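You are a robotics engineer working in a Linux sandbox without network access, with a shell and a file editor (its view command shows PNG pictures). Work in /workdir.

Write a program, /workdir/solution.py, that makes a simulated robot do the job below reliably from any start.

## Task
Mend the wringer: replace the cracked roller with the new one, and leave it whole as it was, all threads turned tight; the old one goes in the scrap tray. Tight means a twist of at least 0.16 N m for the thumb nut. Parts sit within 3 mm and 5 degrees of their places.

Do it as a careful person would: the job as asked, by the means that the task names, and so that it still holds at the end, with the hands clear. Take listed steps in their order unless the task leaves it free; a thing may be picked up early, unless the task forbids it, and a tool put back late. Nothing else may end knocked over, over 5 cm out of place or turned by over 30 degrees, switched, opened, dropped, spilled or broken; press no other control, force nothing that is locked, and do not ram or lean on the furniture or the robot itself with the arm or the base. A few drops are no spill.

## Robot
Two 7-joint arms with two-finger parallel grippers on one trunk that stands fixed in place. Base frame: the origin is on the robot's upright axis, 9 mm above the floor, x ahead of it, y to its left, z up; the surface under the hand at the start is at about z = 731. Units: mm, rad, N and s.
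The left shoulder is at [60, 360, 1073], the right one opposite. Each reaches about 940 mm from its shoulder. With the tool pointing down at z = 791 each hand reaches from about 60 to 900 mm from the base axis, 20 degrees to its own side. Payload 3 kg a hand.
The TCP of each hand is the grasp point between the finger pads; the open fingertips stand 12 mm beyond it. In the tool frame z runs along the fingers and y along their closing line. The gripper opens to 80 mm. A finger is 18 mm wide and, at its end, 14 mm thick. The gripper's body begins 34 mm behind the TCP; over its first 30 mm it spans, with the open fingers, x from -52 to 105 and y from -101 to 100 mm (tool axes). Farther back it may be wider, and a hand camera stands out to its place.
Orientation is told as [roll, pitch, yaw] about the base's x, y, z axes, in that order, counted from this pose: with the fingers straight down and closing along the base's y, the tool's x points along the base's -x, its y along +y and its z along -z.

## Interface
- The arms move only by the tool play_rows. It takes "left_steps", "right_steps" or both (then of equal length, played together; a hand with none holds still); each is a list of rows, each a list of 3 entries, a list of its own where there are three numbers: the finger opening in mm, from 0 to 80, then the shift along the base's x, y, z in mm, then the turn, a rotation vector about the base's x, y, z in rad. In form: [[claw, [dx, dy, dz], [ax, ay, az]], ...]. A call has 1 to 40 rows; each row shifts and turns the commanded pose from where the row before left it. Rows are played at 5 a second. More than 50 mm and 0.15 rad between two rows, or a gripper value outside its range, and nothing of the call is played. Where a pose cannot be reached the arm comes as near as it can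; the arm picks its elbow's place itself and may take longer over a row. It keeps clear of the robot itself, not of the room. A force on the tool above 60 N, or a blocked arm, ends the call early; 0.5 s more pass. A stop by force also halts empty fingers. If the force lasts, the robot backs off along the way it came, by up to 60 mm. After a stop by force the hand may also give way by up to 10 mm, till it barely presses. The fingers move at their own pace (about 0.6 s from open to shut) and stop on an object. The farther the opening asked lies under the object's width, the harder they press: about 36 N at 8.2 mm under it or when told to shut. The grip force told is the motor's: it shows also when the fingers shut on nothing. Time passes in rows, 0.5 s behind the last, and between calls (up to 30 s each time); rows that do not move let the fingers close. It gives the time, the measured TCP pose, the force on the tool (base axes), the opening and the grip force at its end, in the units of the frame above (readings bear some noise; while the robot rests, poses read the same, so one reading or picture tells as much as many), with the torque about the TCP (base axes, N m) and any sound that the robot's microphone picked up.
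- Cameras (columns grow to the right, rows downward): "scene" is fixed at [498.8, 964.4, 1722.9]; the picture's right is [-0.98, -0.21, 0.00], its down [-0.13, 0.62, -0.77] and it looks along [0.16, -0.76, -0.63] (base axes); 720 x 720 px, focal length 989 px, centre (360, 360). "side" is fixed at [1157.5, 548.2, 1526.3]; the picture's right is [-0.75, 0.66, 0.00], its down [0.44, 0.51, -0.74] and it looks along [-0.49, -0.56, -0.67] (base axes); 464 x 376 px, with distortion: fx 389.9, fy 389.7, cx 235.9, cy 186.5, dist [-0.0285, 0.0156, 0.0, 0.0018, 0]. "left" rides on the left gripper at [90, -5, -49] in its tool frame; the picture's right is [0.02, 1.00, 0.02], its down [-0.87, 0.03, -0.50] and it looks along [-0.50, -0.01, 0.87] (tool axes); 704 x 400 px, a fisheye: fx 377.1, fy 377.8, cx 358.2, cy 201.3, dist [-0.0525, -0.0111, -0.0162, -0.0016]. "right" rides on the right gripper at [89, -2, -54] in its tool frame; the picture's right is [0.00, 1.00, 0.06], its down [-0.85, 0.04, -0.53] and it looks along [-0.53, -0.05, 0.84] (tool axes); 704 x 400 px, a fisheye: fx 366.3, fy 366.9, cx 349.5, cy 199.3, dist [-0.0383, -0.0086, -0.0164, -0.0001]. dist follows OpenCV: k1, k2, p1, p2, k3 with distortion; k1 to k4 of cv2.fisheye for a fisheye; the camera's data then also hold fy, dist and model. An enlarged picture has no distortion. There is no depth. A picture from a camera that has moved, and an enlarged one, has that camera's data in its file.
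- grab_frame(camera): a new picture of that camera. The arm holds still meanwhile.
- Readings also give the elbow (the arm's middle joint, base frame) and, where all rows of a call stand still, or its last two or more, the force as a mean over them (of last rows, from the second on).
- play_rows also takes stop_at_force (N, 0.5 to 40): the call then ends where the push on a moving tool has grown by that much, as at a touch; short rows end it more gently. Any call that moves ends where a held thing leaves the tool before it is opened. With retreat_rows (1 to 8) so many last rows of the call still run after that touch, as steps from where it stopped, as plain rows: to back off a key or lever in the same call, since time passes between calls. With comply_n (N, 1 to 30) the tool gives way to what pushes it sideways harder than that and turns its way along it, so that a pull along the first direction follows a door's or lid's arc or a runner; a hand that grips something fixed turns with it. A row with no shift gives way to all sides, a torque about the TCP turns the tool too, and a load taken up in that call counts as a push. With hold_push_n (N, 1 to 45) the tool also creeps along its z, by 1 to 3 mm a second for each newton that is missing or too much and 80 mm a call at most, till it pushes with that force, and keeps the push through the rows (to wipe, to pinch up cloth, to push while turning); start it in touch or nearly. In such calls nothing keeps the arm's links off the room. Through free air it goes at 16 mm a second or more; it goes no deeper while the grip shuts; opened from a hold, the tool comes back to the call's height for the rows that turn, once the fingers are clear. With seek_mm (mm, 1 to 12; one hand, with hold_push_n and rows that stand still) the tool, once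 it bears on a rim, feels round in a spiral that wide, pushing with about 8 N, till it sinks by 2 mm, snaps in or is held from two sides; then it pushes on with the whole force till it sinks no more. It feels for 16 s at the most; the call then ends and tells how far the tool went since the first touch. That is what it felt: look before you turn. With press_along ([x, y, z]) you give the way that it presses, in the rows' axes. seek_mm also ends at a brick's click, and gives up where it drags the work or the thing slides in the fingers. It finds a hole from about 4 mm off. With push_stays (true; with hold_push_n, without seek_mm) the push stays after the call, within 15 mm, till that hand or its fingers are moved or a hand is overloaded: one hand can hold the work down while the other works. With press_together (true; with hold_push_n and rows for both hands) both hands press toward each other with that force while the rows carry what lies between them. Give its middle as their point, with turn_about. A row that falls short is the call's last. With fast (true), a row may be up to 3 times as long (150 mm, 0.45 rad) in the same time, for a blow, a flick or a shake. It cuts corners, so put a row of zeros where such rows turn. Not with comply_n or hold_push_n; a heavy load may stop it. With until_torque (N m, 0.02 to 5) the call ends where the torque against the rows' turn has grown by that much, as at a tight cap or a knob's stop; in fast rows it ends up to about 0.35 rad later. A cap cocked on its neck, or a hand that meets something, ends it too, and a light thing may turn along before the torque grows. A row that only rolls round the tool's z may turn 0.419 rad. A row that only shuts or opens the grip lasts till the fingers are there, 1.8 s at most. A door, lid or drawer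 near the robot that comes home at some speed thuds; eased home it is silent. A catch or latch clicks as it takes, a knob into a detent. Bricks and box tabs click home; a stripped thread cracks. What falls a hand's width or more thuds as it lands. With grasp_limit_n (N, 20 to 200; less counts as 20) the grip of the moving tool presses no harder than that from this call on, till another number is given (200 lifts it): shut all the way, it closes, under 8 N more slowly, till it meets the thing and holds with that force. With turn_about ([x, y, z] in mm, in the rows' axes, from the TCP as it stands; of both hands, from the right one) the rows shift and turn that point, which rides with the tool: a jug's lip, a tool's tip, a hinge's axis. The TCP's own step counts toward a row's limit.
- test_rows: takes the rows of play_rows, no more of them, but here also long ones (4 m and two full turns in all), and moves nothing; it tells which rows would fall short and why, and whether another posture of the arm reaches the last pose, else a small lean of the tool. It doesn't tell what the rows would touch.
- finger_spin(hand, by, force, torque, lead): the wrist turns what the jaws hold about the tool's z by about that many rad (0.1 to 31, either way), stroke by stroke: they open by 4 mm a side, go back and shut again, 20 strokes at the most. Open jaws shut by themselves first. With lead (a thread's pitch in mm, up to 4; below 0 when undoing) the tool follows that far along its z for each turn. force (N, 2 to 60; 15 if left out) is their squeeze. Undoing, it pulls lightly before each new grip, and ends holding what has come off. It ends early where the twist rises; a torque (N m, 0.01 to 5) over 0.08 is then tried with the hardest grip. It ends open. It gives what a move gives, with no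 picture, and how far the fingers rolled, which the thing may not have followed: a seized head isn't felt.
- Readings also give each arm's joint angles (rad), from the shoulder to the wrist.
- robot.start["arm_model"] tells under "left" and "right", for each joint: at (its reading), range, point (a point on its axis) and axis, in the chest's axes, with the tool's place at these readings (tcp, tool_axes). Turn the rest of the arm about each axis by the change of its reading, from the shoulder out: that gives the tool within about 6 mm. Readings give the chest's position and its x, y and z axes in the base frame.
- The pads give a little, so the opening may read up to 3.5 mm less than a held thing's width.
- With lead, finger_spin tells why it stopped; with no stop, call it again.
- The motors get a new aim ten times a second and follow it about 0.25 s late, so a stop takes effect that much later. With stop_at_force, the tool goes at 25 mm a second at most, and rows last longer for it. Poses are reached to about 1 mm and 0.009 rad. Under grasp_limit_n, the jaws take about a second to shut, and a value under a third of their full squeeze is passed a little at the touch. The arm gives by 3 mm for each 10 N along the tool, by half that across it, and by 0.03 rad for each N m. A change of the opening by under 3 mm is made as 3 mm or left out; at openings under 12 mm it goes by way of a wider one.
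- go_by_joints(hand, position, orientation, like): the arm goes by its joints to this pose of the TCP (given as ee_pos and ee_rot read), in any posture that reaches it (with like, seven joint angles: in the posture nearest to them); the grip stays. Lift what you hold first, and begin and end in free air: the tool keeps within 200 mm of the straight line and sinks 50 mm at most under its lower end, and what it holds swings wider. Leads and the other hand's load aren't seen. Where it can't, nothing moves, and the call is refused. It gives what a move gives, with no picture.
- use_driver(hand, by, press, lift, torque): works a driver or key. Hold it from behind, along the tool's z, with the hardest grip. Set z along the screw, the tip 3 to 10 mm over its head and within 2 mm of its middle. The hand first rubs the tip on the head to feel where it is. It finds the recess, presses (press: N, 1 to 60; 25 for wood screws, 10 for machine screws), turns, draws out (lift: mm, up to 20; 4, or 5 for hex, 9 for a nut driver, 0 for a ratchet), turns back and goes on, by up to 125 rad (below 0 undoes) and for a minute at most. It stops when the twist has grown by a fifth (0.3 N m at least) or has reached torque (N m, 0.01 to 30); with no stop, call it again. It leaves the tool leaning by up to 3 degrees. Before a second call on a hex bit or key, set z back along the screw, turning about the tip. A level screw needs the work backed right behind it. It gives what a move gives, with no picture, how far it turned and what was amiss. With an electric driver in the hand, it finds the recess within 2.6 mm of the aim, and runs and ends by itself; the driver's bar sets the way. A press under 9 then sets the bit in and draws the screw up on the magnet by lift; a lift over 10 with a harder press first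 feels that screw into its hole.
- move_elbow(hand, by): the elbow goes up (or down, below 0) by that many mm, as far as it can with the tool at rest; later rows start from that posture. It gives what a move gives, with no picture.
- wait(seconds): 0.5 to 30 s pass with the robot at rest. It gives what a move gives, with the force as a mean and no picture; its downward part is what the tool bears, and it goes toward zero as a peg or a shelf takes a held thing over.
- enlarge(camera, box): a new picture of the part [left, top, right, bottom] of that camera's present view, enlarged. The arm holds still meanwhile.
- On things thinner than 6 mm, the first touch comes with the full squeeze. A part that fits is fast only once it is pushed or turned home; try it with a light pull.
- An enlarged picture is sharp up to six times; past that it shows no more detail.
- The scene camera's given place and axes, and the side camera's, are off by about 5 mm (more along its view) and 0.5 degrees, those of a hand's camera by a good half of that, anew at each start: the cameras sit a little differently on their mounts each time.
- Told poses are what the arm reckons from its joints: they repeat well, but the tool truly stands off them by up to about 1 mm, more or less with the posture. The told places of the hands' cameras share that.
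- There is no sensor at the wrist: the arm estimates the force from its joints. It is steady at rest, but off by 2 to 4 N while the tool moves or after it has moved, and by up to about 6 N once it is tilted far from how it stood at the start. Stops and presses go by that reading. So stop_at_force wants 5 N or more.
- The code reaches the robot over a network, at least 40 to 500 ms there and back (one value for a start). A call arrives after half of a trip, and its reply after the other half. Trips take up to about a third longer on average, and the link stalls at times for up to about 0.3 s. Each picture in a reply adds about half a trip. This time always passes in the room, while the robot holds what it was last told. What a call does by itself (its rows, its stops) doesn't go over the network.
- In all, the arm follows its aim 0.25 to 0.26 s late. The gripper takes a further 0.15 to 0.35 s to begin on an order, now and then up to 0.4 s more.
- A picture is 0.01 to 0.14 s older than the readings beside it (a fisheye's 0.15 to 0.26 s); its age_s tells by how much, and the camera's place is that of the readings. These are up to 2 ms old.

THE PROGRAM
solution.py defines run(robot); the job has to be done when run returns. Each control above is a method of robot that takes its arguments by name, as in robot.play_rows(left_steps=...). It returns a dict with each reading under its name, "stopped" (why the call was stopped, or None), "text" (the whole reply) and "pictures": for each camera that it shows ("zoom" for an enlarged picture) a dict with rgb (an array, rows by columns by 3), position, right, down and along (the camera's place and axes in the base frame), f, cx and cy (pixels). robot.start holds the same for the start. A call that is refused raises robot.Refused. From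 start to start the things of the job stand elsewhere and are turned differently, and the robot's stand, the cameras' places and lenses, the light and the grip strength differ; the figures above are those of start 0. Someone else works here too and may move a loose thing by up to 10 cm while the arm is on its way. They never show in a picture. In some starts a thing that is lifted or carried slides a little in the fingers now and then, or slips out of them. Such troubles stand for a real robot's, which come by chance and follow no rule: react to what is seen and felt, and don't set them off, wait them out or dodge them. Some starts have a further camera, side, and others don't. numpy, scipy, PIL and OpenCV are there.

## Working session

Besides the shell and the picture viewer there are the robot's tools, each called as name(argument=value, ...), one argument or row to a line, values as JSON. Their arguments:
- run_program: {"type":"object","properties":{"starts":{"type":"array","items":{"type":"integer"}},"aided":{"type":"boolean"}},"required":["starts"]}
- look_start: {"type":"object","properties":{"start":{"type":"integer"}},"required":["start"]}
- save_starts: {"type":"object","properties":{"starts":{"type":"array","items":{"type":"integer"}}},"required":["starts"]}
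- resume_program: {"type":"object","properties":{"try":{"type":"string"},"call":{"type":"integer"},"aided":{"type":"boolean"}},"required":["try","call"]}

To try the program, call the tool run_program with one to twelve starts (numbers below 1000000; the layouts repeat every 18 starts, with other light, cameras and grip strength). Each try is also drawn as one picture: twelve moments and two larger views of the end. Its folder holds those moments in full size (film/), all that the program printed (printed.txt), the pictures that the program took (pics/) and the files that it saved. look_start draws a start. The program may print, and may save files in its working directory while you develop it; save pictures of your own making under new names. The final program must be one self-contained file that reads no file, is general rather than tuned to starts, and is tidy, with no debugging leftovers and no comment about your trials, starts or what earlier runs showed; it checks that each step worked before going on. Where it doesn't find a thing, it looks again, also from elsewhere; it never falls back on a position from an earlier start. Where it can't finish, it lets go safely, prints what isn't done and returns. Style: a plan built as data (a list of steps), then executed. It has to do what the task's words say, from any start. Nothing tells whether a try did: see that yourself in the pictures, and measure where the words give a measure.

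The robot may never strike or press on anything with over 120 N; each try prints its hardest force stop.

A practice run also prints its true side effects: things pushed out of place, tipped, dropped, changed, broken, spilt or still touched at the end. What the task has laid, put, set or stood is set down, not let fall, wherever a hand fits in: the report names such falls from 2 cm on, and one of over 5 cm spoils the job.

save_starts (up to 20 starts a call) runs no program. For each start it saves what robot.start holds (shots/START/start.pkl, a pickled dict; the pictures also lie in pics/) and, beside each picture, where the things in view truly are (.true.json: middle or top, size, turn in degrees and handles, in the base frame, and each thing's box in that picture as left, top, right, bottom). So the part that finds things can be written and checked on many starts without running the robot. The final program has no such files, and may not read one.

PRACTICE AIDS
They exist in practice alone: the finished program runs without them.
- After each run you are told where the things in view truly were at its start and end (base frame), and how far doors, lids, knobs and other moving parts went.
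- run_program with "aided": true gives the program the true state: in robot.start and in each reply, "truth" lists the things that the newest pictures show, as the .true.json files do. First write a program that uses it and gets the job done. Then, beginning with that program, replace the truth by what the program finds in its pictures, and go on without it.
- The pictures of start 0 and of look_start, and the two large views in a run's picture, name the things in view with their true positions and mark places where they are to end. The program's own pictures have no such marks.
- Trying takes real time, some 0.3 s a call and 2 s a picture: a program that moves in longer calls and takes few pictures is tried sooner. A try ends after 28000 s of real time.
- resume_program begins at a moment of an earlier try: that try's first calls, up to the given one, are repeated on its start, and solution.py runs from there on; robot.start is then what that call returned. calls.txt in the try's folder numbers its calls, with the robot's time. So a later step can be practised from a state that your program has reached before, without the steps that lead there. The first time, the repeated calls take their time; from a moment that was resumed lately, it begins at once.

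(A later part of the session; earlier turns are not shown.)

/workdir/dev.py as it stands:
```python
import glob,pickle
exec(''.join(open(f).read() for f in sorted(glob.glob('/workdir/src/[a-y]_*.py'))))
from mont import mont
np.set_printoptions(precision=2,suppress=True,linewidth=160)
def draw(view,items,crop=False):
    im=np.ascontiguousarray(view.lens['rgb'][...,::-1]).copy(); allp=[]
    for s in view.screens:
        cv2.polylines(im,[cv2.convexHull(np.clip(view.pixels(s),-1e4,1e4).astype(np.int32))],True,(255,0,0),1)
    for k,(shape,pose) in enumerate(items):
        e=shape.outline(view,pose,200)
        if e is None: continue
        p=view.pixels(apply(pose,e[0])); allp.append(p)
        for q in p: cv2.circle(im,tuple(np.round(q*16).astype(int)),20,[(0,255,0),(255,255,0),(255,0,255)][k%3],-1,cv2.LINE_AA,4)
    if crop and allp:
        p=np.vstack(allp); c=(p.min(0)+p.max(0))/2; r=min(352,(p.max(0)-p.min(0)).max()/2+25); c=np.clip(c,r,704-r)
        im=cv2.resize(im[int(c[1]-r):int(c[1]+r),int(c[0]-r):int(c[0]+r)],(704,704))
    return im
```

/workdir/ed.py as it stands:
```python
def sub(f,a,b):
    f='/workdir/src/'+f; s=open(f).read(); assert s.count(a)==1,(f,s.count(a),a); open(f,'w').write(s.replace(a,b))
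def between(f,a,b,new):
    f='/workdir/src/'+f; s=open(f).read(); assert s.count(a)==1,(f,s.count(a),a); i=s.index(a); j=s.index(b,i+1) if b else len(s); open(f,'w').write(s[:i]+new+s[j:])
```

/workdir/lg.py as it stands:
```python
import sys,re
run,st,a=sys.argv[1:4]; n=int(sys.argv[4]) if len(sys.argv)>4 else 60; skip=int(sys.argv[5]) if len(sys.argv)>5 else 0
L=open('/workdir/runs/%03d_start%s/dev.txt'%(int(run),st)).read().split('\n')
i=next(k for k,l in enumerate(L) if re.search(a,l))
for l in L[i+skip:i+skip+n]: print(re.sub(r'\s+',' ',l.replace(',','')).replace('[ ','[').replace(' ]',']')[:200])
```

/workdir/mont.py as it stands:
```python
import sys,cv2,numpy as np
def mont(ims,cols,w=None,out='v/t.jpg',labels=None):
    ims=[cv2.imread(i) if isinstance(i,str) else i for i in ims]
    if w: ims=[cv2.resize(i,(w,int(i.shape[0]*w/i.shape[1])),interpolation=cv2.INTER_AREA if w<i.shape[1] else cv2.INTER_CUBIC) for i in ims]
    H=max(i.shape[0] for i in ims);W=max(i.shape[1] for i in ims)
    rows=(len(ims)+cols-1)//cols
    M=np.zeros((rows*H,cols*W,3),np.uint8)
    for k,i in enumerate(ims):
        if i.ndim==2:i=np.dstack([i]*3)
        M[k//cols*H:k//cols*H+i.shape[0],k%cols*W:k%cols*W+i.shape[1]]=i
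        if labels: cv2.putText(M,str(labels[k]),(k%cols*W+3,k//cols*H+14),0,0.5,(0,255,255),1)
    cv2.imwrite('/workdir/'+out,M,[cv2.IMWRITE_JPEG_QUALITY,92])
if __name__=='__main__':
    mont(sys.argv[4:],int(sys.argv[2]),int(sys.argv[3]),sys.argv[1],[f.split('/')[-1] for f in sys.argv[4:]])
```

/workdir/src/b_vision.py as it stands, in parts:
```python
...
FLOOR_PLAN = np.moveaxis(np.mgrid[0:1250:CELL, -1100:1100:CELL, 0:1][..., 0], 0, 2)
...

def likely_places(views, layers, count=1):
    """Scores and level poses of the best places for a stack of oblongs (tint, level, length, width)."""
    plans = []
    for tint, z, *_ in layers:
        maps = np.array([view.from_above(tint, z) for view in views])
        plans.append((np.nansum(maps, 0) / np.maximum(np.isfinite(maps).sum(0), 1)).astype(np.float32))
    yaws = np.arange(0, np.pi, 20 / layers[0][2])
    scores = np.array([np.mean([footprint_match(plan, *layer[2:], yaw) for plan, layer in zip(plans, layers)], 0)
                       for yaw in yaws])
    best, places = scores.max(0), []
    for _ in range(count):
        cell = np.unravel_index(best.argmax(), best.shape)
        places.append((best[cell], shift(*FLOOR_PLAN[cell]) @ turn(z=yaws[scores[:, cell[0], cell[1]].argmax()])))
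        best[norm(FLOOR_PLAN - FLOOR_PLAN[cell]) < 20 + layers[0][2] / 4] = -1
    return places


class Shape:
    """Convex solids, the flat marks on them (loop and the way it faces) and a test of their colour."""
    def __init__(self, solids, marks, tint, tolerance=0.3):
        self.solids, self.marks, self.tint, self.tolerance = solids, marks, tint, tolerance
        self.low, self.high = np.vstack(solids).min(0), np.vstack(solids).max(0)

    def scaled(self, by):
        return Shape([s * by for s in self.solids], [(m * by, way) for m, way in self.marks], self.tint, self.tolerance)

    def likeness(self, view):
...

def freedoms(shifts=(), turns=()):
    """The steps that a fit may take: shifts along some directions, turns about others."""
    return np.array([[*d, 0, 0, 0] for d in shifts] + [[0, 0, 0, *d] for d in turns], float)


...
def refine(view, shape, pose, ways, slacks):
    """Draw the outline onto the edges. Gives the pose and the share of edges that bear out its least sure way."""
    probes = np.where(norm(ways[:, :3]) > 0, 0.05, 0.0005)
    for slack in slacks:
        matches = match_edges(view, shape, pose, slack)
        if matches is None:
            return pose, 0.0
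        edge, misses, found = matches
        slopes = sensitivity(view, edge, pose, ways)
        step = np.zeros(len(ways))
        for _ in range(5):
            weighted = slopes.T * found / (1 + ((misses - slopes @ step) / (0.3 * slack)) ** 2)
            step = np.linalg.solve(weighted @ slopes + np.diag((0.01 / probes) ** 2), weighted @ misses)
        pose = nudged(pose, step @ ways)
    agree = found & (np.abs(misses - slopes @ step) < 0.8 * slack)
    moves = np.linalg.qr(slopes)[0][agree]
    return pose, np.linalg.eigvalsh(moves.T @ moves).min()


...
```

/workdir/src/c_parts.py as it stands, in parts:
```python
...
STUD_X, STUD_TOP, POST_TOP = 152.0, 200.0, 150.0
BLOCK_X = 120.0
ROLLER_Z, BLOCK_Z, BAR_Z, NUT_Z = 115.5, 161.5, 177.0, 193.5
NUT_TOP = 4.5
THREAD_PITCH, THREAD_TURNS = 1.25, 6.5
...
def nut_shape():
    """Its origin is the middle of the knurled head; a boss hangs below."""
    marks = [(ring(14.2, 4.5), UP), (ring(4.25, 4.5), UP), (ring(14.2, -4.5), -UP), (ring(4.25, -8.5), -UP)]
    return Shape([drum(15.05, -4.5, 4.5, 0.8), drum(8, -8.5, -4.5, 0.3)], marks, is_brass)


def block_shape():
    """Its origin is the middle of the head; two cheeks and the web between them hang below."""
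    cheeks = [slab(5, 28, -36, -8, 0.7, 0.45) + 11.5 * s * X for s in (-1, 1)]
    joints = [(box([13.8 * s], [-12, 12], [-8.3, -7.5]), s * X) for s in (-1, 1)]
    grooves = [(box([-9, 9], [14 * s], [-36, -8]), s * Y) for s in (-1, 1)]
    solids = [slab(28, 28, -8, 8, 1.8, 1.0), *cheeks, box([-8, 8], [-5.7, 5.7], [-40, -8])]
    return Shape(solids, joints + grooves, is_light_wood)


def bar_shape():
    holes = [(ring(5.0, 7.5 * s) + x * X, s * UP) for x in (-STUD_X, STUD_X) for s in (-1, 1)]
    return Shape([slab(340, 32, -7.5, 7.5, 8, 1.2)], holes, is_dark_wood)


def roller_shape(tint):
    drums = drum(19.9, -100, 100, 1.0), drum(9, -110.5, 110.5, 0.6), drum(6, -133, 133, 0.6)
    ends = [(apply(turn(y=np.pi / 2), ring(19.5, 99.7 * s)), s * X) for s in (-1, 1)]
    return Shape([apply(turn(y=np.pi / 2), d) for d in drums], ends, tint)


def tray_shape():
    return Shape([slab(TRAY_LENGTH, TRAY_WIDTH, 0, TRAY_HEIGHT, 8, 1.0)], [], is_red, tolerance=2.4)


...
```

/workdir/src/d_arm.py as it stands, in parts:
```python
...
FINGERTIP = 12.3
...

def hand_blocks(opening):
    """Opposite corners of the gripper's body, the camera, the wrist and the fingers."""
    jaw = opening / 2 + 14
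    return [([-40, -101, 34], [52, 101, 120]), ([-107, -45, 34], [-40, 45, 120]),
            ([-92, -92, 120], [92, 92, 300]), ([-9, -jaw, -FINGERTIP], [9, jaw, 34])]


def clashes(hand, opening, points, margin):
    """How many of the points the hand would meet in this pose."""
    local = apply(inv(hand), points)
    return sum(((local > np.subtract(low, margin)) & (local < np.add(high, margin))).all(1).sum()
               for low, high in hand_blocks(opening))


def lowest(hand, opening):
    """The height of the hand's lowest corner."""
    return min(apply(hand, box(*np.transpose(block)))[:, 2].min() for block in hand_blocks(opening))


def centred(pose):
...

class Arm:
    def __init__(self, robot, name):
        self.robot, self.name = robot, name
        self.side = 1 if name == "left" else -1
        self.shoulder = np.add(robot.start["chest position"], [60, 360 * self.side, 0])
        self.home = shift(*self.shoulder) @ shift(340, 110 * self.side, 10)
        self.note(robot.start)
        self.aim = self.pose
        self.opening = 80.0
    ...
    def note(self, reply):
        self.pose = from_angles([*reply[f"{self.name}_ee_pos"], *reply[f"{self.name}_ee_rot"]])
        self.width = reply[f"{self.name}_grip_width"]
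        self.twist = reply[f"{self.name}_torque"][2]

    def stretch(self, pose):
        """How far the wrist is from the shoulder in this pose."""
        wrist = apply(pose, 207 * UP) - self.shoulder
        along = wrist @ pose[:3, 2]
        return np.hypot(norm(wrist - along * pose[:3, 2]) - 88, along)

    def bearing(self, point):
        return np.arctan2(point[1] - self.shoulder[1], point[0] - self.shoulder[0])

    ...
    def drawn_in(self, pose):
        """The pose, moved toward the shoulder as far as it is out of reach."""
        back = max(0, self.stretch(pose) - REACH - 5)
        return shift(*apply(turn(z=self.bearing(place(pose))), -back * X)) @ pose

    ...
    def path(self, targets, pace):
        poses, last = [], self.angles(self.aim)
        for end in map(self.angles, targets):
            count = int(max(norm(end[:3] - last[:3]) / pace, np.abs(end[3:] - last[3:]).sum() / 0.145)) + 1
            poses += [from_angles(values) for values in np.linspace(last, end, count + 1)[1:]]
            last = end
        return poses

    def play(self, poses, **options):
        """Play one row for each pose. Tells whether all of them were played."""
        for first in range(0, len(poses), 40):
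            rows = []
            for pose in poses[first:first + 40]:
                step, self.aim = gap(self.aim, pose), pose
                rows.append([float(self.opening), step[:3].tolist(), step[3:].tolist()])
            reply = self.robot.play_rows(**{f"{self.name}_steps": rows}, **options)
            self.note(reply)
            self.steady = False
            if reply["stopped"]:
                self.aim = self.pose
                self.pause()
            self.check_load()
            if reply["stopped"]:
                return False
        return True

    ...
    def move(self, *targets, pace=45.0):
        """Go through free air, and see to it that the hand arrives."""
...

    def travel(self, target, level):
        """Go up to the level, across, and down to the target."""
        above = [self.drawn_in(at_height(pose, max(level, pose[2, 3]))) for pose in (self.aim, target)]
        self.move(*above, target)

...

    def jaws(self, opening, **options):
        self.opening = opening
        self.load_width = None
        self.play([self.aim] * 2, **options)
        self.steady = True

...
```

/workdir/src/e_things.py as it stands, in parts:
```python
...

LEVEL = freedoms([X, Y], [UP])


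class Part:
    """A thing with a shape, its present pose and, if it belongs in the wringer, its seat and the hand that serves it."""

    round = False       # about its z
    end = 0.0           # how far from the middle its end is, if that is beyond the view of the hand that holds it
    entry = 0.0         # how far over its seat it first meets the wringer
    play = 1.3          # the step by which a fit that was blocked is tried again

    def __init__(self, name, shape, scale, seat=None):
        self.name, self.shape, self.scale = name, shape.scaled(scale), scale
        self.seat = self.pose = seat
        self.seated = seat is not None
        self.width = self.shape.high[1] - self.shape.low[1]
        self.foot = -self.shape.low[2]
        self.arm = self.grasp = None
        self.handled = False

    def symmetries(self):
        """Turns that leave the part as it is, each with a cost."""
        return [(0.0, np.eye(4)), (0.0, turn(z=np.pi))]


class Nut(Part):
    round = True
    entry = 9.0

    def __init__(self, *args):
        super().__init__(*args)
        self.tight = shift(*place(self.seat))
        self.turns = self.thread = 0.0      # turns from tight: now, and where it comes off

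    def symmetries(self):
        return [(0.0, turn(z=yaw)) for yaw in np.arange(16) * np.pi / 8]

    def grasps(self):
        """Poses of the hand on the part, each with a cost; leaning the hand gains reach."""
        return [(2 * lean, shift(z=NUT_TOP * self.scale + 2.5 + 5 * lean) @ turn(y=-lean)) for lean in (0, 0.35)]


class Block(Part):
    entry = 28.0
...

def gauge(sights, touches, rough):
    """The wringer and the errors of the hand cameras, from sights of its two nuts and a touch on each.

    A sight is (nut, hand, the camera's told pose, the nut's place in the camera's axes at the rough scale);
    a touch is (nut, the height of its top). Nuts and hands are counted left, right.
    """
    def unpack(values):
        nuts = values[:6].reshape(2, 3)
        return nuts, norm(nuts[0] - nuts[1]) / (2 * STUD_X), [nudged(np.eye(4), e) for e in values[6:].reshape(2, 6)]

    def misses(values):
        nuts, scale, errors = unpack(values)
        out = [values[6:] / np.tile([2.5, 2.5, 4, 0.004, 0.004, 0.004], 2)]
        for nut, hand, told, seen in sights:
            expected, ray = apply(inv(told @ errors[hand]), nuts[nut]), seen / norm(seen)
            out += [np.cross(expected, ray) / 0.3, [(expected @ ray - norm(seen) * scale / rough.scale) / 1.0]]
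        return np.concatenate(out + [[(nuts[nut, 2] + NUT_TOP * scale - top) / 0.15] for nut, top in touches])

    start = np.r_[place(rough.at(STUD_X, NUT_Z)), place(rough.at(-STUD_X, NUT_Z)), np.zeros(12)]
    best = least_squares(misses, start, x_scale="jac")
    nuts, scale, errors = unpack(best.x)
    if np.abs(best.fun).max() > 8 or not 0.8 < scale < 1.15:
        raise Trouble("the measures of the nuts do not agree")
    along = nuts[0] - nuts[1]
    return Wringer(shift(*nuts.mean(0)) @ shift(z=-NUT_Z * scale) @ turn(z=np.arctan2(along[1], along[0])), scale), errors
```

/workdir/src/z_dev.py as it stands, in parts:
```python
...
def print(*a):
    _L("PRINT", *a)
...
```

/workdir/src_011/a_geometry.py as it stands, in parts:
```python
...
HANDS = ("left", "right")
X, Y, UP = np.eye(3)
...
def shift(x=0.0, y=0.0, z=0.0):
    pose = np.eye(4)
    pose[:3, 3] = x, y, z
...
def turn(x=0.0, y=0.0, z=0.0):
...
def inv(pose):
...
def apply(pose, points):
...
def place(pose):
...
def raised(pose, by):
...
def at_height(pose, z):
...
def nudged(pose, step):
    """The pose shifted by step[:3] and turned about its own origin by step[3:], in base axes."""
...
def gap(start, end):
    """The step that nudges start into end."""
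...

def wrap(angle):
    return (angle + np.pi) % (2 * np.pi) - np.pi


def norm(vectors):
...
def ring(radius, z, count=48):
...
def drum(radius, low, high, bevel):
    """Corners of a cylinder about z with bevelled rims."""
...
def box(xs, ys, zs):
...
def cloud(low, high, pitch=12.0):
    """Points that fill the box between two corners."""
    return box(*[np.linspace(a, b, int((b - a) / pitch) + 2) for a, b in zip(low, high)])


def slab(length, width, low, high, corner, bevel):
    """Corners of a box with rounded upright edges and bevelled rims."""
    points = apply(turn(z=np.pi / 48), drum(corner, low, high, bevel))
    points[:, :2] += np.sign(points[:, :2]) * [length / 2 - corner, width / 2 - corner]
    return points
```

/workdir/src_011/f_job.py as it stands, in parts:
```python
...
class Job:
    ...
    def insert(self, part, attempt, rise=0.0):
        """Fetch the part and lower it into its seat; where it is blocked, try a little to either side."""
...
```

View /workdir/start0/pics/000_scene.png

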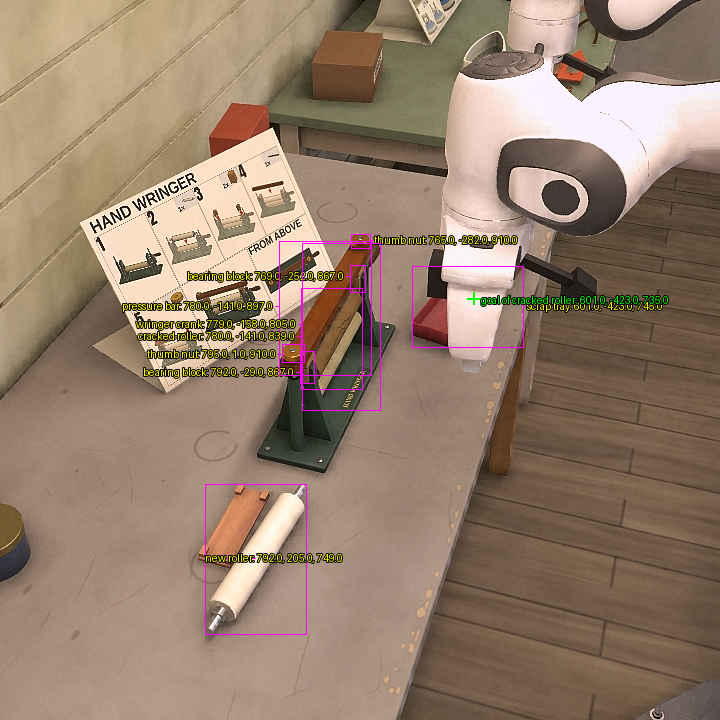

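```bash
cd /workdir; cat > t10.py <<'E'
import re,glob,numpy as np
num=lambda s:[float(x) for x in re.findall(r'-?\d+\.?\d*',s)]
for d in sorted(glob.glob('runs/012_*')):
    L=open(d+'/dev.txt').read().split('\n'); out=[]
    w=[l for l in L if l.startswith('W ')][0]; k=float(re.search(r'k (\S+)',w)[1]); z0=num(w)[2]
    last=None
    for l in L:
        if l.startswith('FIT'): last=num(re.search(r'at \[(.*?)\]',l)[1])
        if l.startswith('PRINT INS') and 'nut' in l: out.append('%s %.1f'%(l.split()[2][0],(last[2]-z0)/k-193.5))
    th={}
    for l in L:
        if l.startswith('PRINT PULL'): th[l.split()[2]]=round(float(l.split()[4]),1)
    print(d[9:],'k %.3f'%k,out,th)
E
python t10.py; cat show.py; cat refit.py
```

```text
start0 k 0.936 ['r 8.1', 'l 7.5'] {'left': 6.7, 'right': 6.7}
start1 k 0.987 ['r 12.8', 'r 5.0', 'l 6.2'] {'left': 5.3, 'right': 5.3}
start11 k 0.936 [] {'left': 7.3, 'right': 7.3}
start13 k 0.925 ['r 7.4', 'l 14.7', 'l 7.3'] {'left': 6.0, 'right': 6.0}
start14 k 0.983 ['r 7.4', 'l 7.7'] {'left': 6.7, 'right': 6.7}
start16 k 0.933 ['r 8.9', 'l 7.5'] {'left': 7.3, 'right': 7.3}
start3 k 0.938 ['r 6.0', 'l 6.0'] {'left': 5.3, 'right': 5.3}
start4 k 0.984 [] {'left': 5.3, 'right': 5.3}
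start7 k 0.993 ['r 14.8', 'r 8.1', 'l 13.6', 'l 7.1'] {'left': 6.7, 'right': 6.7}
start8 k 0.984 [] {'left': 5.7, 'right': 6.0}
from dev import *
import sys,os
SH={'nut':nut_shape,'block':block_shape,'bar':bar_shape,'tray':tray_shape,'old roller':lambda:roller_shape(is_light_wood),'new roller':lambda:roller_shape(is_white)}
def load(f):
    d=pickle.load(open(f,'rb')); d['lens']['rgb']=cv2.imdecode(d['lens']['rgb'],1)
    d['view']=View(d['lens'],d['corr'],d['screens'],d['cast']); d['shape']=SH[d['name'].replace('left ','').replace('right ','')]().scaled(d['scale']); return d
def path(a):
    r,st,n=a.split(':'); return ['/workdir/runs/%03d_start%s/fit%03d.pkl'%(int(r),st,int(k)) for k in n.split(',')]
if __name__=='__main__':
    fs=[f for a in sys.argv[3:] for f in path(a)]; D=[load(f) for f in fs]
    if os.environ.get('RE'):
        for d in D: d['p'],d['q']=fit(d['view'],d['shape'],d['pose'],d['ways'],d['spans'])
    mont([draw(d['view'],[(d['shape'],d['p'])],crop=bool(os.environ.get('CROP'))) for d in D],int(sys.argv[1]),int(sys.argv[2]),'v/a.jpg',['%s:%s %s %.2f'%(f.split('/')[3][9:],f[-7:-4],d['who'],d['q']) for f,d in zip(fs,D)])
from show import *
import time
pat=sys.argv[1]; who=sys.argv[2] if len(sys.argv)>2 else ''; Q=[]
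for f in sorted(glob.glob(f'runs/{pat}/fit*.pkl')):
    d=load(f)
    if who not in d['who']+' '+d['name']: continue
    t=time.time(); p,q=fit(d['view'],d['shape'],d['pose'],d['ways'],d['spans']); g=gap(np.eye(4),inv(d['p'])@p); Q.append((q,time.time()-t))
    if norm(g[:3])>0.7 or norm(g[3:])>.015 or abs(q-d['q'])>.15 or q<.45: print(f[5:-4],d['who'],d['name'],'%.2f->%.2f'%(d['q'],q),g[:3],np.degrees(g[3:]))
print(len(Q),np.percentile(Q,[0,10,50,100],axis=0).T)
```

```bash
cd /workdir; cp -r src src_013; cat > /tmp/e1.py <<'E'
import sys; sys.path.insert(0,'/workdir')
from ed import *
# ---- geometry
sub('a_geometry.py','''def wrap(angle):''','''def cheapest(options):
    """The option whose first entry, its cost, is least."""
    return min(options, key=lambda option: option[0])


def wrap(angle):''')
sub('a_geometry.py','''def slab(length''','''def tube(radius, low, high, pitch=12.0):
    """Points on the wall of a cylinder about z."""
    return np.vstack([ring(radius, z, 12) for z in np.linspace(low, high, int((high - low) / pitch) + 2)])


def slab(length''')
# ---- vision
sub('b_vision.py','''def freedoms(shifts=(), turns=()):
    """The steps that a fit may take: shifts along some directions, turns about others."""
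    return np.array([[*d, 0, 0, 0] for d in shifts] + [[0, 0, 0, *d] for d in turns], float)
''','''def freedoms(shifts=(), turns=(), lever=(0, 0, 0)):
    """The steps that a fit may take: shifts along some directions, and turns about others at the end of a lever."""
    return np.array([[*d, 0, 0, 0] for d in shifts] + [[*np.cross(d, lever), *d] for d in turns], float)
''')
sub('b_vision.py','probes = np.where(norm(ways[:, :3]) > 0, 0.05, 0.0005)','stiffness = np.diag(np.where(norm(ways[:, 3:]) > 0, 20, 0.2))')
sub('b_vision.py','np.diag((0.01 / probes) ** 2)','stiffness ** 2')
sub('b_vision.py','''    agree = found & (np.abs(misses - slopes @ step) < 0.8 * slack)
    moves = np.linalg.qr(slopes)[0][agree]
''','''    agree = np.r_[found & (np.abs(misses - slopes @ step) < 0.8 * slack), np.ones(len(ways), bool)]
    moves = np.linalg.qr(np.vstack([slopes, 5 * stiffness]))[0][agree]
''')
sub('b_vision.py','''        self.low, self.high = np.vstack(solids).min(0), np.vstack(solids).max(0)
''','''        self.corners = np.vstack(solids)
        self.low, self.high = self.corners.min(0), self.corners.max(0)
        self.middle = (self.low + self.high) / 2
''')
sub('b_vision.py','''        return Shape([s * by for s in self.solids], [(m * by, way) for m, way in self.marks], self.tint, self.tolerance)
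''','''        marks = [(mark * by, way) for mark, way in self.marks]
        return Shape([solid * by for solid in self.solids], marks, self.tint, self.tolerance)
''')
# ---- parts
sub('c_parts.py','slab(5, 28, -36, -8, 0.7, 0.45)','slab(5, 28, -36, -8, 1.0, 0.6)')
sub('c_parts.py','slab(28, 28, -8, 8, 1.8, 1.0)','slab(28, 28, -8, 8, 2.0, 1.2)')
E
python /tmp/e1.py; cat dev.py | head -30; python lg.py 012 4 'FIT.*(spot|fit_lying).*block' 14 | cut -c1-170; python lg.py 012 11 'FIT.*(spot|fit_lying).*block' 14 | cut -c1-170
```

```text
import glob,pickle
exec(''.join(open(f).read() for f in sorted(glob.glob('/workdir/src/[a-y]_*.py'))))
from mont import mont
np.set_printoptions(precision=2,suppress=True,linewidth=160)
def draw(view,items,crop=False):
    im=np.ascontiguousarray(view.lens['rgb'][...,::-1]).copy(); allp=[]
    for s in view.screens:
        cv2.polylines(im,[cv2.convexHull(np.clip(view.pixels(s),-1e4,1e4).astype(np.int32))],True,(255,0,0),1)
    for k,(shape,pose) in enumerate(items):
        e=shape.outline(view,pose,200)
        if e is None: continue
        p=view.pixels(apply(pose,e[0])); allp.append(p)
        for q in p: cv2.circle(im,tuple(np.round(q*16).astype(int)),20,[(0,255,0),(255,255,0),(255,0,255)][k%3],-1,cv2.LINE_AA,4)
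    if crop and allp:
        p=np.vstack(allp); c=(p.min(0)+p.max(0))/2; r=min(352,(p.max(0)-p.min(0)).max()/2+25); c=np.clip(c,r,704-r)
        im=cv2.resize(im[int(c[1]-r):int(c[1]+r),int(c[0]-r):int(c[0]+r)],(704,704))
    return im
FIT 23 fit_lying left block q=0.04 d=[-6.95 -1.47 0.] [0. 0. 1.14] at [753.99 301.61 787.37] 0.3s
 c174 t357.0 l 17 move [650.7 305.4 1008.9] [0.002 -0.004 -0.096] F [0.5 -0.5 -2.4] Tz -0.12 w 79.9 0.1
FIT 24 fit_lying left block q=0.04 d=[3.91 -2.68 0.] [0. 0. -27.13] at [778.91 212.32 787.37] err [25.91 -121.68 9.63] tilt 90 yaw 92.0/-27 0.3s
FIT 25 fit_lying left block q=0.14 d=[3.55 0.56 0.] [0. 0. 11.03] at [623.55 -104.44 787.37] err [19.55 -78.44 -0.37] tilt 0 yaw -90.0/11 0.4s
 c179 t362.5 l 10 move [578.6 -6.2 1008.8] [0.002 0.002 -0.618] F [2.9 0.6 -2.1] Tz -0.03 w 79.9 0.1
FIT 26 fit_lying left block q=0.04 d=[2.6 -2.6 0.] [0. 0. -49.86] at [627.6 -107.6 787.37] err [23.6 -81.6 -0.37] tilt 0 yaw -90.0/-50 0.4s
FIT 27 fit_lying left block q=0.07 d=[-0.01 -0.96 0.] [0. 0. 28.94] at [774.99 214.04 787.37] err [21.99 -119.96 9.63] tilt 90 yaw 92.0/29 0.4s
 c184 t368.9 l 14 move [400.1 470.7 1081.6] [0.0 -0.002 0.002] F [2.3 0.5 -2.4] Tz -0.1 w 79.9 0.1
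 c185 t371.8 r 8 move [614.1 -386.2 1005.5] [0.009 0.003 -0.049] F [-0.6 -1.3 0.2] Tz -0.01 w 79.9 0.0
FIT 28 fit_lying left block q=0.10 d=[1.04 1.47 0.] [0. 0. -15.35] at [626.04 -103.53 787.37] err [22.04 -77.53 -0.37] tilt 0 yaw -90.0/-15 0.4s
FIT 29 fit_lying left block q=0.06 d=[-1.76 -2.49 0.] [0. 0. 0.78] at [918.24 -242.49 787.37] err [314.24 -216.49 -0.37] tilt 0 yaw -90.0/1 0.4s
 c190 t376.9 r 8 move [399.5 -469.9 1083.0] [0.008 0.003 0.005] F [-0.6 -0.6 0.0] Tz 0.03 w 79.9 0.0
 c191 t379.5 l 9 move [633.2 277.9 1008.7] [-0.003 0.003 -0.145] F [1.4 0.2 0.8] Tz -0.03 w 79.9 0.0
FIT 30 fit_lying left block q=0.05 d=[4.45 -1.29 0.] [0. 0. -15.71] at [779.45 213.71 787.37] err [26.45 -120.29 9.63] tilt 90 yaw 92.0/-16 0.4s
FIT 71 fit_lying left block q=0.13 d=[-3.74 -0.63 -0.02] [0.01 0.01 -1.28] at [636.19 -608.32 777.21] err [0.28 -3.39 6.23] tilt 0 yaw -94.0/84 0.3s
 c411 t789.9 r 20 move [509.8 -557.7 975.0] [-0.005 -0.012 -0.408] F [1.1 -3.4 0.5] Tz 0.09 w 80.0 0.0
FIT 72 fit_lying left block q=0.25 d=[-0.4 4.13 0.] [0. 0. -7.93] at [625.04 -154.15 770.98] err [-19.96 -87.15 0.] tilt 0 yaw -94.0/167 0.4s
 c415 t796.5 r 14 move [623.8 -153.5 830.0] [-0.004 -0.361 -0.23] F [0.1 -1.4 2.4] Tz 0.31 w 70.0 0.0
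FIT 73 fit_lying left block q=0.06 d=[5.29 8.33 0.] [0. 0. -1.77] at [632.06 -147.23 770.98] err [-12.94 -80.23 0.] tilt 0 yaw -94.0/-15 0.3s
 c418 t801.9 r 11 move [500.8 -206.4 975.1] [-0.004 -0.007 0.344] F [0.7 0.3 0.6] Tz 0.04 w 80.0 0.0
FIT 74 fit_lying left block q=0.01 d=[-1.16 -1.54 0.] [0. 0. 24.32] at [623.84 -146.54 770.98] err [-21.16 -79.54 0.] tilt 0 yaw -94.0/24 0.4s
FIT 75 fit_lying left block q=0.03 d=[-0.49 2.34 0.] [0. 0. 14.64] at [633.56 23.09 770.98] err [-11.44 90.09 0.] tilt 0 yaw -94.0/146 0.4s
FIT 76 fit_lying left block q=0.64 d=[0.58 3.37 0.] [0. 0. 7.43] at [634.12 -603.31 770.98] err [-1.88 1.69 0.] tilt 0 yaw -94.0/-178 0.4s
 c424 t810.3 r 14 move [634.0 -603.8 829.5] [-0.004 -0.352 0.04] F [-0.6 -2.2 2.8] Tz 0.32 w 70.0 0.2
FIT 77 fit_lying left block q=0.35 d=[2.78 -1.69 0.] [0. 0. -6.29] at [636.97 -604.88 770.98] err [0.97 0.12 0.] tilt 0 yaw -94.0/-4 0.3s
 c427 t814.0 r 1 move [636.8 -605.1 800.5] [-0.005 -0.358 -0.072] F [0.6 1.1 1.6] Tz 0.17 w 42.0 0.1
 c428 t815.8 r 5 feel [636.7 -605.1 779.7] [-0.005 -0.358 -0.072] F [-0.4 0.5 2.2] Tz 0.26 w 42.0 0.0
 c429 t817.4 r 2 jaws [636.6 -605.2 779.7] [-0.005 -0.358 -0.072] F [0.1 0.8 2.3] Tz 0.24 w 25.2 51.7
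```

```bash
cd /workdir; cat > /tmp/e2.py <<'E'
import sys; sys.path.insert(0,'/workdir')
from ed import *
between('d_arm.py','def hand_blocks','class Arm:','''def hand_blocks(opening):
    """Opposite corners of the fingers, the gripper's body, the camera and the wrist."""
    jaw = opening / 2 + 14
    return [([-9, -jaw, -FINGERTIP], [9, jaw, 34]), ([-40, -101, 34], [40, 101, 120]),
            ([-107, -45, 48], [53, 45, 120]), ([-62, -62, 120], [62, 62, 300])]


def lowest(hand, opening):
    """The height of the hand's lowest corner."""
    return min(apply(hand, box(*np.transpose(block)))[:, 2].min() for block in hand_blocks(opening))


def centred(pose):
    """A part's pose in the hand, as flat fingers hold it: in the middle between them, and square to them."""
    across = pose[:3, np.abs(pose[1, :3]).argmax()]
    return nudged(pose, np.r_[-pose[1, 3] * Y, np.cross(across * np.sign(across[1]), Y)])


''')
between('d_arm.py','    def stretch(self','    def bearing','''    def wrist(self, pose):
        """Where the forearm ends when the hand is in this pose."""
        top = apply(pose, 207 * UP)
        inward = np.cross(np.cross(pose[:3, 2], self.shoulder - top), pose[:3, 2])
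        return top + 88 * inward / norm(inward)

    def stretch(self, pose):
        return norm(self.wrist(pose) - self.shoulder)

    def clashes(self, pose, opening, points):
        """How many of the points the hand would meet in this pose."""
        local = apply(inv(pose), points)
        inside = [((local + 1 > low) & (local - 1 < high)).all(1) for low, high in hand_blocks(opening)]
        return np.sum([*inside, norm(points - self.wrist(pose)) < 70])

''')
between('d_arm.py','    def travel(self','    def jaws(self','''    def route(self, target, level):
        """Up to the level, across, and down to the target."""
        return [self.drawn_in(at_height(pose, max(level, pose[2, 3]))) for pose in (self.aim, target)] + [target]

    def reaches(self, *targets):
        poses = [self.aim] + self.path(targets, 80)
        poses = [poses[int(n)] for n in np.linspace(0, len(poses) - 1, min(len(poses), 40))]
        reply = self.robot.test_rows(**{f"{self.name}_steps": self.rows(poses)})
        return "fall short" not in reply["text"]

    def feel(self, *targets, force=8.0, pace=5.0):
        """Move till something is touched. Tells whether something was."""
        return not self.play(self.path(targets, pace), stop_at_force=force)

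    def hover(self, target, height):
        """Go to that height over the target. Gives the aim that makes up for the arm's sideways lag there."""
        self.move(raised(target, height), pace=12)
        return nudged(target, gap(self.pose, self.aim) * [1, 1, 0, 1, 1, 1])

    def lower(self, target):
        """Come down till something bears the hand, gently near the target. Tells whether something does."""
        heights = [*np.arange(self.aim[2, 3] - target[2, 3] - 1, 4, -3), *np.arange(3, -5, -1.2), -7, -10, -13]
        return self.feel(*[raised(target, z) for z in heights], force=7)

''')
between('d_arm.py','    def play(self','            self.note(reply)\n            self.steady = False','''    def rows(self, poses):
        steps = map(gap, poses, poses[1:])
        return [[float(self.opening), step[:3].tolist(), step[3:].tolist()] for step in steps]

    def play(self, poses, **options):
        """Play one row for each pose. Tells whether all of them were played."""
        for first in range(0, len(poses), 40):
            batch = [self.aim, *poses[first:first + 40]]
            reply = self.robot.play_rows(**{f"{self.name}_steps": self.rows(batch)}, **options)
            self.aim = batch[-1]
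''')

between('e_things.py','class Part:','def gauge','''class Part:
    """A thing with a shape and a pose; one that belongs in the wringer also has a seat and an arm that serves it."""

    round = False           # about its z
    end = 0.0               # how far from the middle its end is, if the hand that holds it cannot see that far
    entry = 0.0             # how far over its seat it enters its guides
    rests = (np.eye(4),)    # the ways in which it can lie on the bench, the proper one first

    def __init__(self, name, shape, scale, seat=None):
        self.name, self.shape, self.scale = name, shape.scaled(scale), scale
        self.end, self.entry = self.end * scale, self.entry * scale
        self.seat = self.pose = seat
        self.seated, self.handled = seat is not None, False
        self.width = self.shape.high[1] - self.shape.low[1]
        self.foot = -self.shape.low[2]
        self.arm = self.grasp = None
        self.failures = []

    def symmetries(self):
        """Turns that leave the part as it is."""
        return [np.eye(4)]

    def lookalikes(self):
        """The turns among which a picture has to decide when the part is found lying about."""
        return [np.eye(4)]

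    def resting(self, point, turned, z):
        """The pose in which the part, so turned, rests on the level z with its middle over the point."""
        pose = shift(*point) @ turned @ shift(*-self.shape.middle)
        return raised(pose, z - apply(pose, self.shape.corners)[:, 2].min())


class Nut(Part):
    round = True
    entry = 7.0

    def __init__(self, *args):
        super().__init__(*args)
        self.tight = shift(*place(self.seat))
        self.turns = self.thread = 0.0      # turns from tight: now, and where it comes off

    def undone(self, turns):
        return raised(self.tight, np.clip(turns, 0, THREAD_TURNS) * THREAD_PITCH * self.scale)

    def symmetries(self):
        return [turn(z=yaw) for yaw in np.arange(16) * np.pi / 8]

    def grasps(self, pose):
        """Poses of the hand on the part, each with a cost; leaning the hand gains reach."""
        return [(2 * lean, shift(z=NUT_TOP * self.scale + 2.5 + 5 * lean) @ turn(y=-lean)) for lean in (0, 0.35)]


class Block(Part):
    entry = 23.0
    rests = (np.eye(4), turn(y=np.pi / 2), turn(x=np.pi / 2), turn(x=0.45))

    def lookalikes(self):
        return [turn(z=yaw) @ rest for rest in self.rests for yaw in QUARTERS]

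    def grasps(self, pose):
        """A toppled block is gripped aslant, to stand it up; or from straight above, to lay it where that can be done."""
        if pose[2, 2] < 0.5:
            return [(cost, turn(z=yaw) @ shift(4.5 * np.sign(lean), 0, 3 * np.cos(lean)) @ turn(y=lean))
                    for yaw in QUARTERS for cost, lean in ((0, -0.7), (0.2, 1.05), (1.5, -np.pi / 2), (1.5, np.pi / 2))]
        return [(lean, turn(z=yaw) @ shift(z=8 * self.scale + up) @ turn(y=-lean))
                for yaw in QUARTERS[::2] for lean, up in ((0, 1), (0.15, 3.5), (0.35, 2))]


class Bar(Part):
    end = 170.0
    entry = 28.0

    def grasps(self, pose):
        return [(lean + along / 150, turn(z=yaw) @ shift(-along, 0, 7.5 * self.scale + 0.5) @ turn(y=-lean))
                for yaw in QUARTERS[::2] for lean in (0, 0.08, 0.15) for along in (0, 20, 40)]


class Roller(Part):
    end = 100.0
    entry = 33.0

    def symmetries(self):
        return [turn(z=yaw) @ turn(x=roll) for yaw in QUARTERS[::2] for roll in np.linspace(-0.65, 0.65, 11)]

    def grasps(self, pose):
        return [(abs(along) / 40, shift(along, 0, 3) @ turn(y=0.08)) for along in (0, -18, 18, -36, 36)]


class Wringer:
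    def __init__(self, pose, scale):
        self.pose, self.scale = pose, scale
        self.bench = pose[2, 3]
        self.top = self.bench + STUD_TOP * scale
        self.posts = [self.points([solid + s * STUD_X * X]) for s in (-1, 1)
                      for solid in (drum(4.8, POST_TOP, STUD_TOP, 0), drum(10.4, 100, POST_TOP, 0))]
        side = np.vstack([cloud([112, -42 + 0.18 * z, z], [128, 42 - 0.18 * z, z]) for z in range(10, 155, 12)]
                         + [tube(10.4, 10, POST_TOP) + STUD_X * X, tube(4, POST_TOP, STUD_TOP) + STUD_X * X])
        base, crank = cloud([-182, -54, 9], [182, 54, 9]), cloud([-260, -65, 15], [-165, 65, 140])
        lower_roller = apply(shift(z=ROLLER_Z - 40) @ turn(y=np.pi / 2), tube(20, -100, 100))
        self.bulk = self.points([side, side * [-1, 1, 1], base, crank, lower_roller])
        self.plan = apply(inv(pose), FLOOR_PLAN)
        self.surroundings = (np.abs(self.plan[..., :2] - [0, -30]) < [700, 270]).all(-1)

    def points(self, groups):
        return apply(self.pose, np.vstack(groups) * self.scale)

    def at(self, x, z):
        return self.pose @ shift(x * self.scale, 0, z * self.scale)

    def parts(self):
        k = self.scale
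        parts = [Bar("bar", bar_shape(), k, self.at(0, BAR_Z)), Part("tray", tray_shape(), k),
                 Roller("old roller", roller_shape(is_light_wood), k, self.at(0, ROLLER_Z)),
                 Roller("new roller", roller_shape(is_white), k, self.at(0, ROLLER_Z))]
        for hand, s in zip(HANDS, (1, -1)):
            parts += [Nut(f"{hand} nut", nut_shape(), k, self.at(s * STUD_X, NUT_Z)),
                      Block(f"{hand} block", block_shape(), k, self.at(s * BLOCK_X, BLOCK_Z))]
        return {part.name: part for part in parts}


''')
sub('e_things.py','LEVEL = freedoms([X, Y], [UP])\n','LEVEL = freedoms([X, Y], [UP])\nQUARTERS = np.arange(4) * np.pi / 2\n')
sub('e_things.py','''    along = nuts[0] - nuts[1]
    return Wringer(shift(*nuts.mean(0)) @ shift(z=-NUT_Z * scale) @ turn(z=np.arctan2(along[1], along[0])), scale), errors''',
'''    along = nuts[0] - nuts[1]
    pose = shift(*nuts.mean(0)) @ shift(z=-NUT_Z * scale) @ turn(z=np.arctan2(along[1], along[0]))
    return Wringer(pose, scale), errors''')
sub('a_geometry.py','int((b - a) / pitch) + 2) for a, b in zip(low, high)])','int(np.ceil((b - a) / pitch)) + 1) for a, b in zip(low, high)])')
sub('b_vision.py','def likely_places(views, layers, count=1):','def likely_places(views, layers, count=1, allowed=True):')
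sub('b_vision.py','best, places = scores.max(0), []','best, places = scores.max(0) * allowed, []')
E
python /tmp/e2.py; ls runs/012_start4/pics | grep -E '^17[0-9]' | tr '\n' ' '; python mont.py v/a.jpg 2 700 runs/012_start4/pics/175_left.png runs/012_start4/pics/173_zoom.png
```

```text
[ WARN:0@0.007] global loadsave.cpp:275 findDecoder imread_('runs/012_start4/pics/175_left.png'): can't open/read file: check file path/integrity
[ WARN:0@0.007] global loadsave.cpp:275 findDecoder imread_('runs/012_start4/pics/173_zoom.png'): can't open/read file: check file path/integrity
Traceback (most recent call last):
  File "/workdir/mont.py", line 14, in <module>
    mont(sys.argv[4:],int(sys.argv[2]),int(sys.argv[3]),sys.argv[1],[f.split('/')[-1] for f in sys.argv[4:]])
    ~~~~^^^^^^^^^^^^^^^^^^^^^^^^^^^^^^^^^^^^^^^^^^^^^^^^^^^^^^^^^^^^^^^^^^^^^^^^^^^^^^^^^^^^^^^^^^^^^^^^^^^^^
  File "/workdir/mont.py", line 4, in mont
    if w: ims=[cv2.resize(i,(w,int(i.shape[0]*w/i.shape[1])),interpolation=cv2.INTER_AREA if w<i.shape[1] else cv2.INTER_CUBIC) for i in ims]
                                   ^^^^^^^
AttributeError: 'NoneType' object has no attribute 'shape'
```

View /workdir/v/a.jpg

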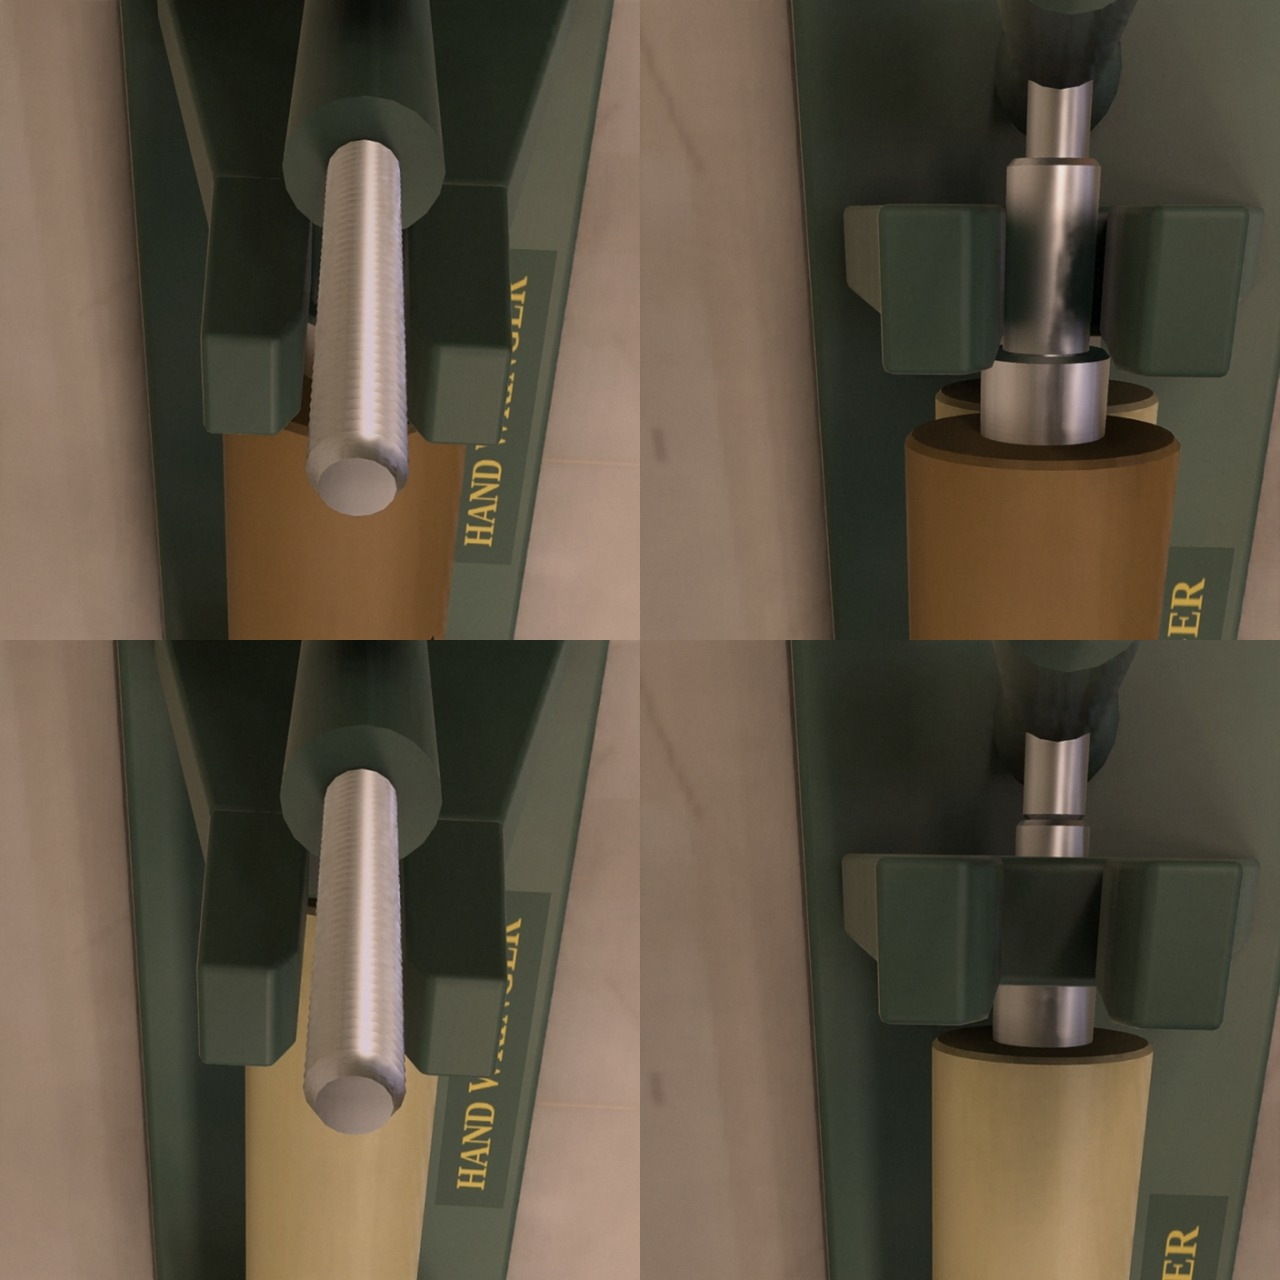

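```bash
cd /workdir; ls runs/012_start4/pics | grep -E 'left.png' | tr '\n' ' '; echo; ls runs/012_start4/pics | grep -c png;  python lg.py 012 4 'FIT.*fit_lying left block' 200 | grep FIT | awk '{print $2,$6,$(NF-7),$(NF-6),$(NF-5),$(NF-3),$(NF-1)}' | tr '\n' ';' | cut -c1-900; echo; python lg.py 012 11 'FIT.*fit_lying left block' 200 | grep FIT | awk '{print $2,$6,$(NF-7),$(NF-6),$(NF-5),$(NF-3),$(NF-1)}' | tr '\n' ';' | cut -c1-900
```

```text
000_left.png 071_left.png 210_left.png 216_left.png 228_left.png 244_left.png 
268
23 q=0.04 [0. 0. 1.14] [753.99 787.37];24 q=0.04 [25.91 -121.68 9.63] 90 92.0/-27;25 q=0.14 [19.55 -78.44 -0.37] 0 -90.0/11;26 q=0.04 [23.6 -81.6 -0.37] 0 -90.0/-50;27 q=0.07 [21.99 -119.96 9.63] 90 92.0/29;28 q=0.10 [22.04 -77.53 -0.37] 0 -90.0/-15;29 q=0.06 [314.24 -216.49 -0.37] 0 -90.0/1;30 q=0.05 [26.45 -120.29 9.63] 90 92.0/-16;31 q=0.07 [21.12 -78.51 -0.37] 0 -90.0/-4;32 q=0.23 [35.99 87.41 -0.37] 0 -90.0/13;33 q=0.02 [40.43 94.45 -0.37] 0 -90.0/8;34 q=0.06 [21.34 -77.73 -0.37] 0 -90.0/14;35 q=0.04 [20.76 -119.49 9.63] 90 92.0/15;36 q=0.22 [-0.17 0.54 -0.37] 0 -90.0/90;37 q=0.83 [0.29 -1.22 -0.37] 0 -90.0/-90;38 q=0.58 [-0.16 -2.4 -1.08] 0 -90.0/-90;39 q=0.63 [-0. 1. -0.] [754.62 822.08];40 q=0.92 [0.16 -0.56 -1.52] 9 -90.0/89;41 q=0.45 [0.13 -0.65 -0.43] 9 -85.0/94;42 d=[1.9 [0. 0. 0.42] [628.86 748.03];43 q=0.26 [0.07 -3.48 -3.49] 45 -86.0/-86;44 q=0.31 [0.32 -1.94 -0.55] 45 -86

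71 q=0.13 [0.28 -3.39 6.23] 0 -94.0/84;72 q=0.25 [-19.96 -87.15 0.] 0 -94.0/167;73 q=0.06 [-12.94 -80.23 0.] 0 -94.0/-15;74 q=0.01 [-21.16 -79.54 0.] 0 -94.0/24;75 q=0.03 [-11.44 90.09 0.] 0 -94.0/146;76 q=0.64 [-1.88 1.69 0.] 0 -94.0/-178;77 q=0.35 [0.97 0.12 0.] 0 -94.0/-4;78 q=0.35 [1.48 0.06 -1.08] 0 -94.0/-4;79 q=0.49 [-0.37 1.9 -1.26] 1 -4.0/86;80 q=0.49 [-0.14 1.91 -0.65] 1 -4.0/86;81 q=0.50 [-0.04 0.63 0.24] 1 -4.0/86;82 q=0.51 [-0.15 1.59 -1.48] 4 -4.0/86;83 q=0.41 [-0.33 2.06 -0.86] 4 -4.0/86;84 q=0.56 [0.43 1.33 -0.96] 1 -4.0/86;85 q=0.51 [-0.49 2.48 -0.9] 1 -4.0/86;86 q=0.49 [0.02 1.38 -0.75] 1 -4.0/86;87 q=0.50 [-0.13 1.65 -1.67] 1 -4.0/86;88 q=0.55 [0.33 1.34 -1.42] 1 -4.0/86;89 q=0.01 [2.27 -47.69 9.] 90 -15.0/83;90 q=0.03 [-10.26 93.25 0.] 0 -94.0/-40;91 q=0.07 [-18.98 -78.62 0.] 0 -94.0/28;92 q=0.13 [-3.72 -5.98 9.] 90 -15.0/165;93 q=0.02 [-6.3 93.21 0.] 0 -94.0/9;94 q=0
```

```bash
cd /workdir; python mont.py v/a.jpg 2 600 runs/012_start4/pics/210_left.png runs/012_start4/pics/228_left.png
```

```text
(no output)
```

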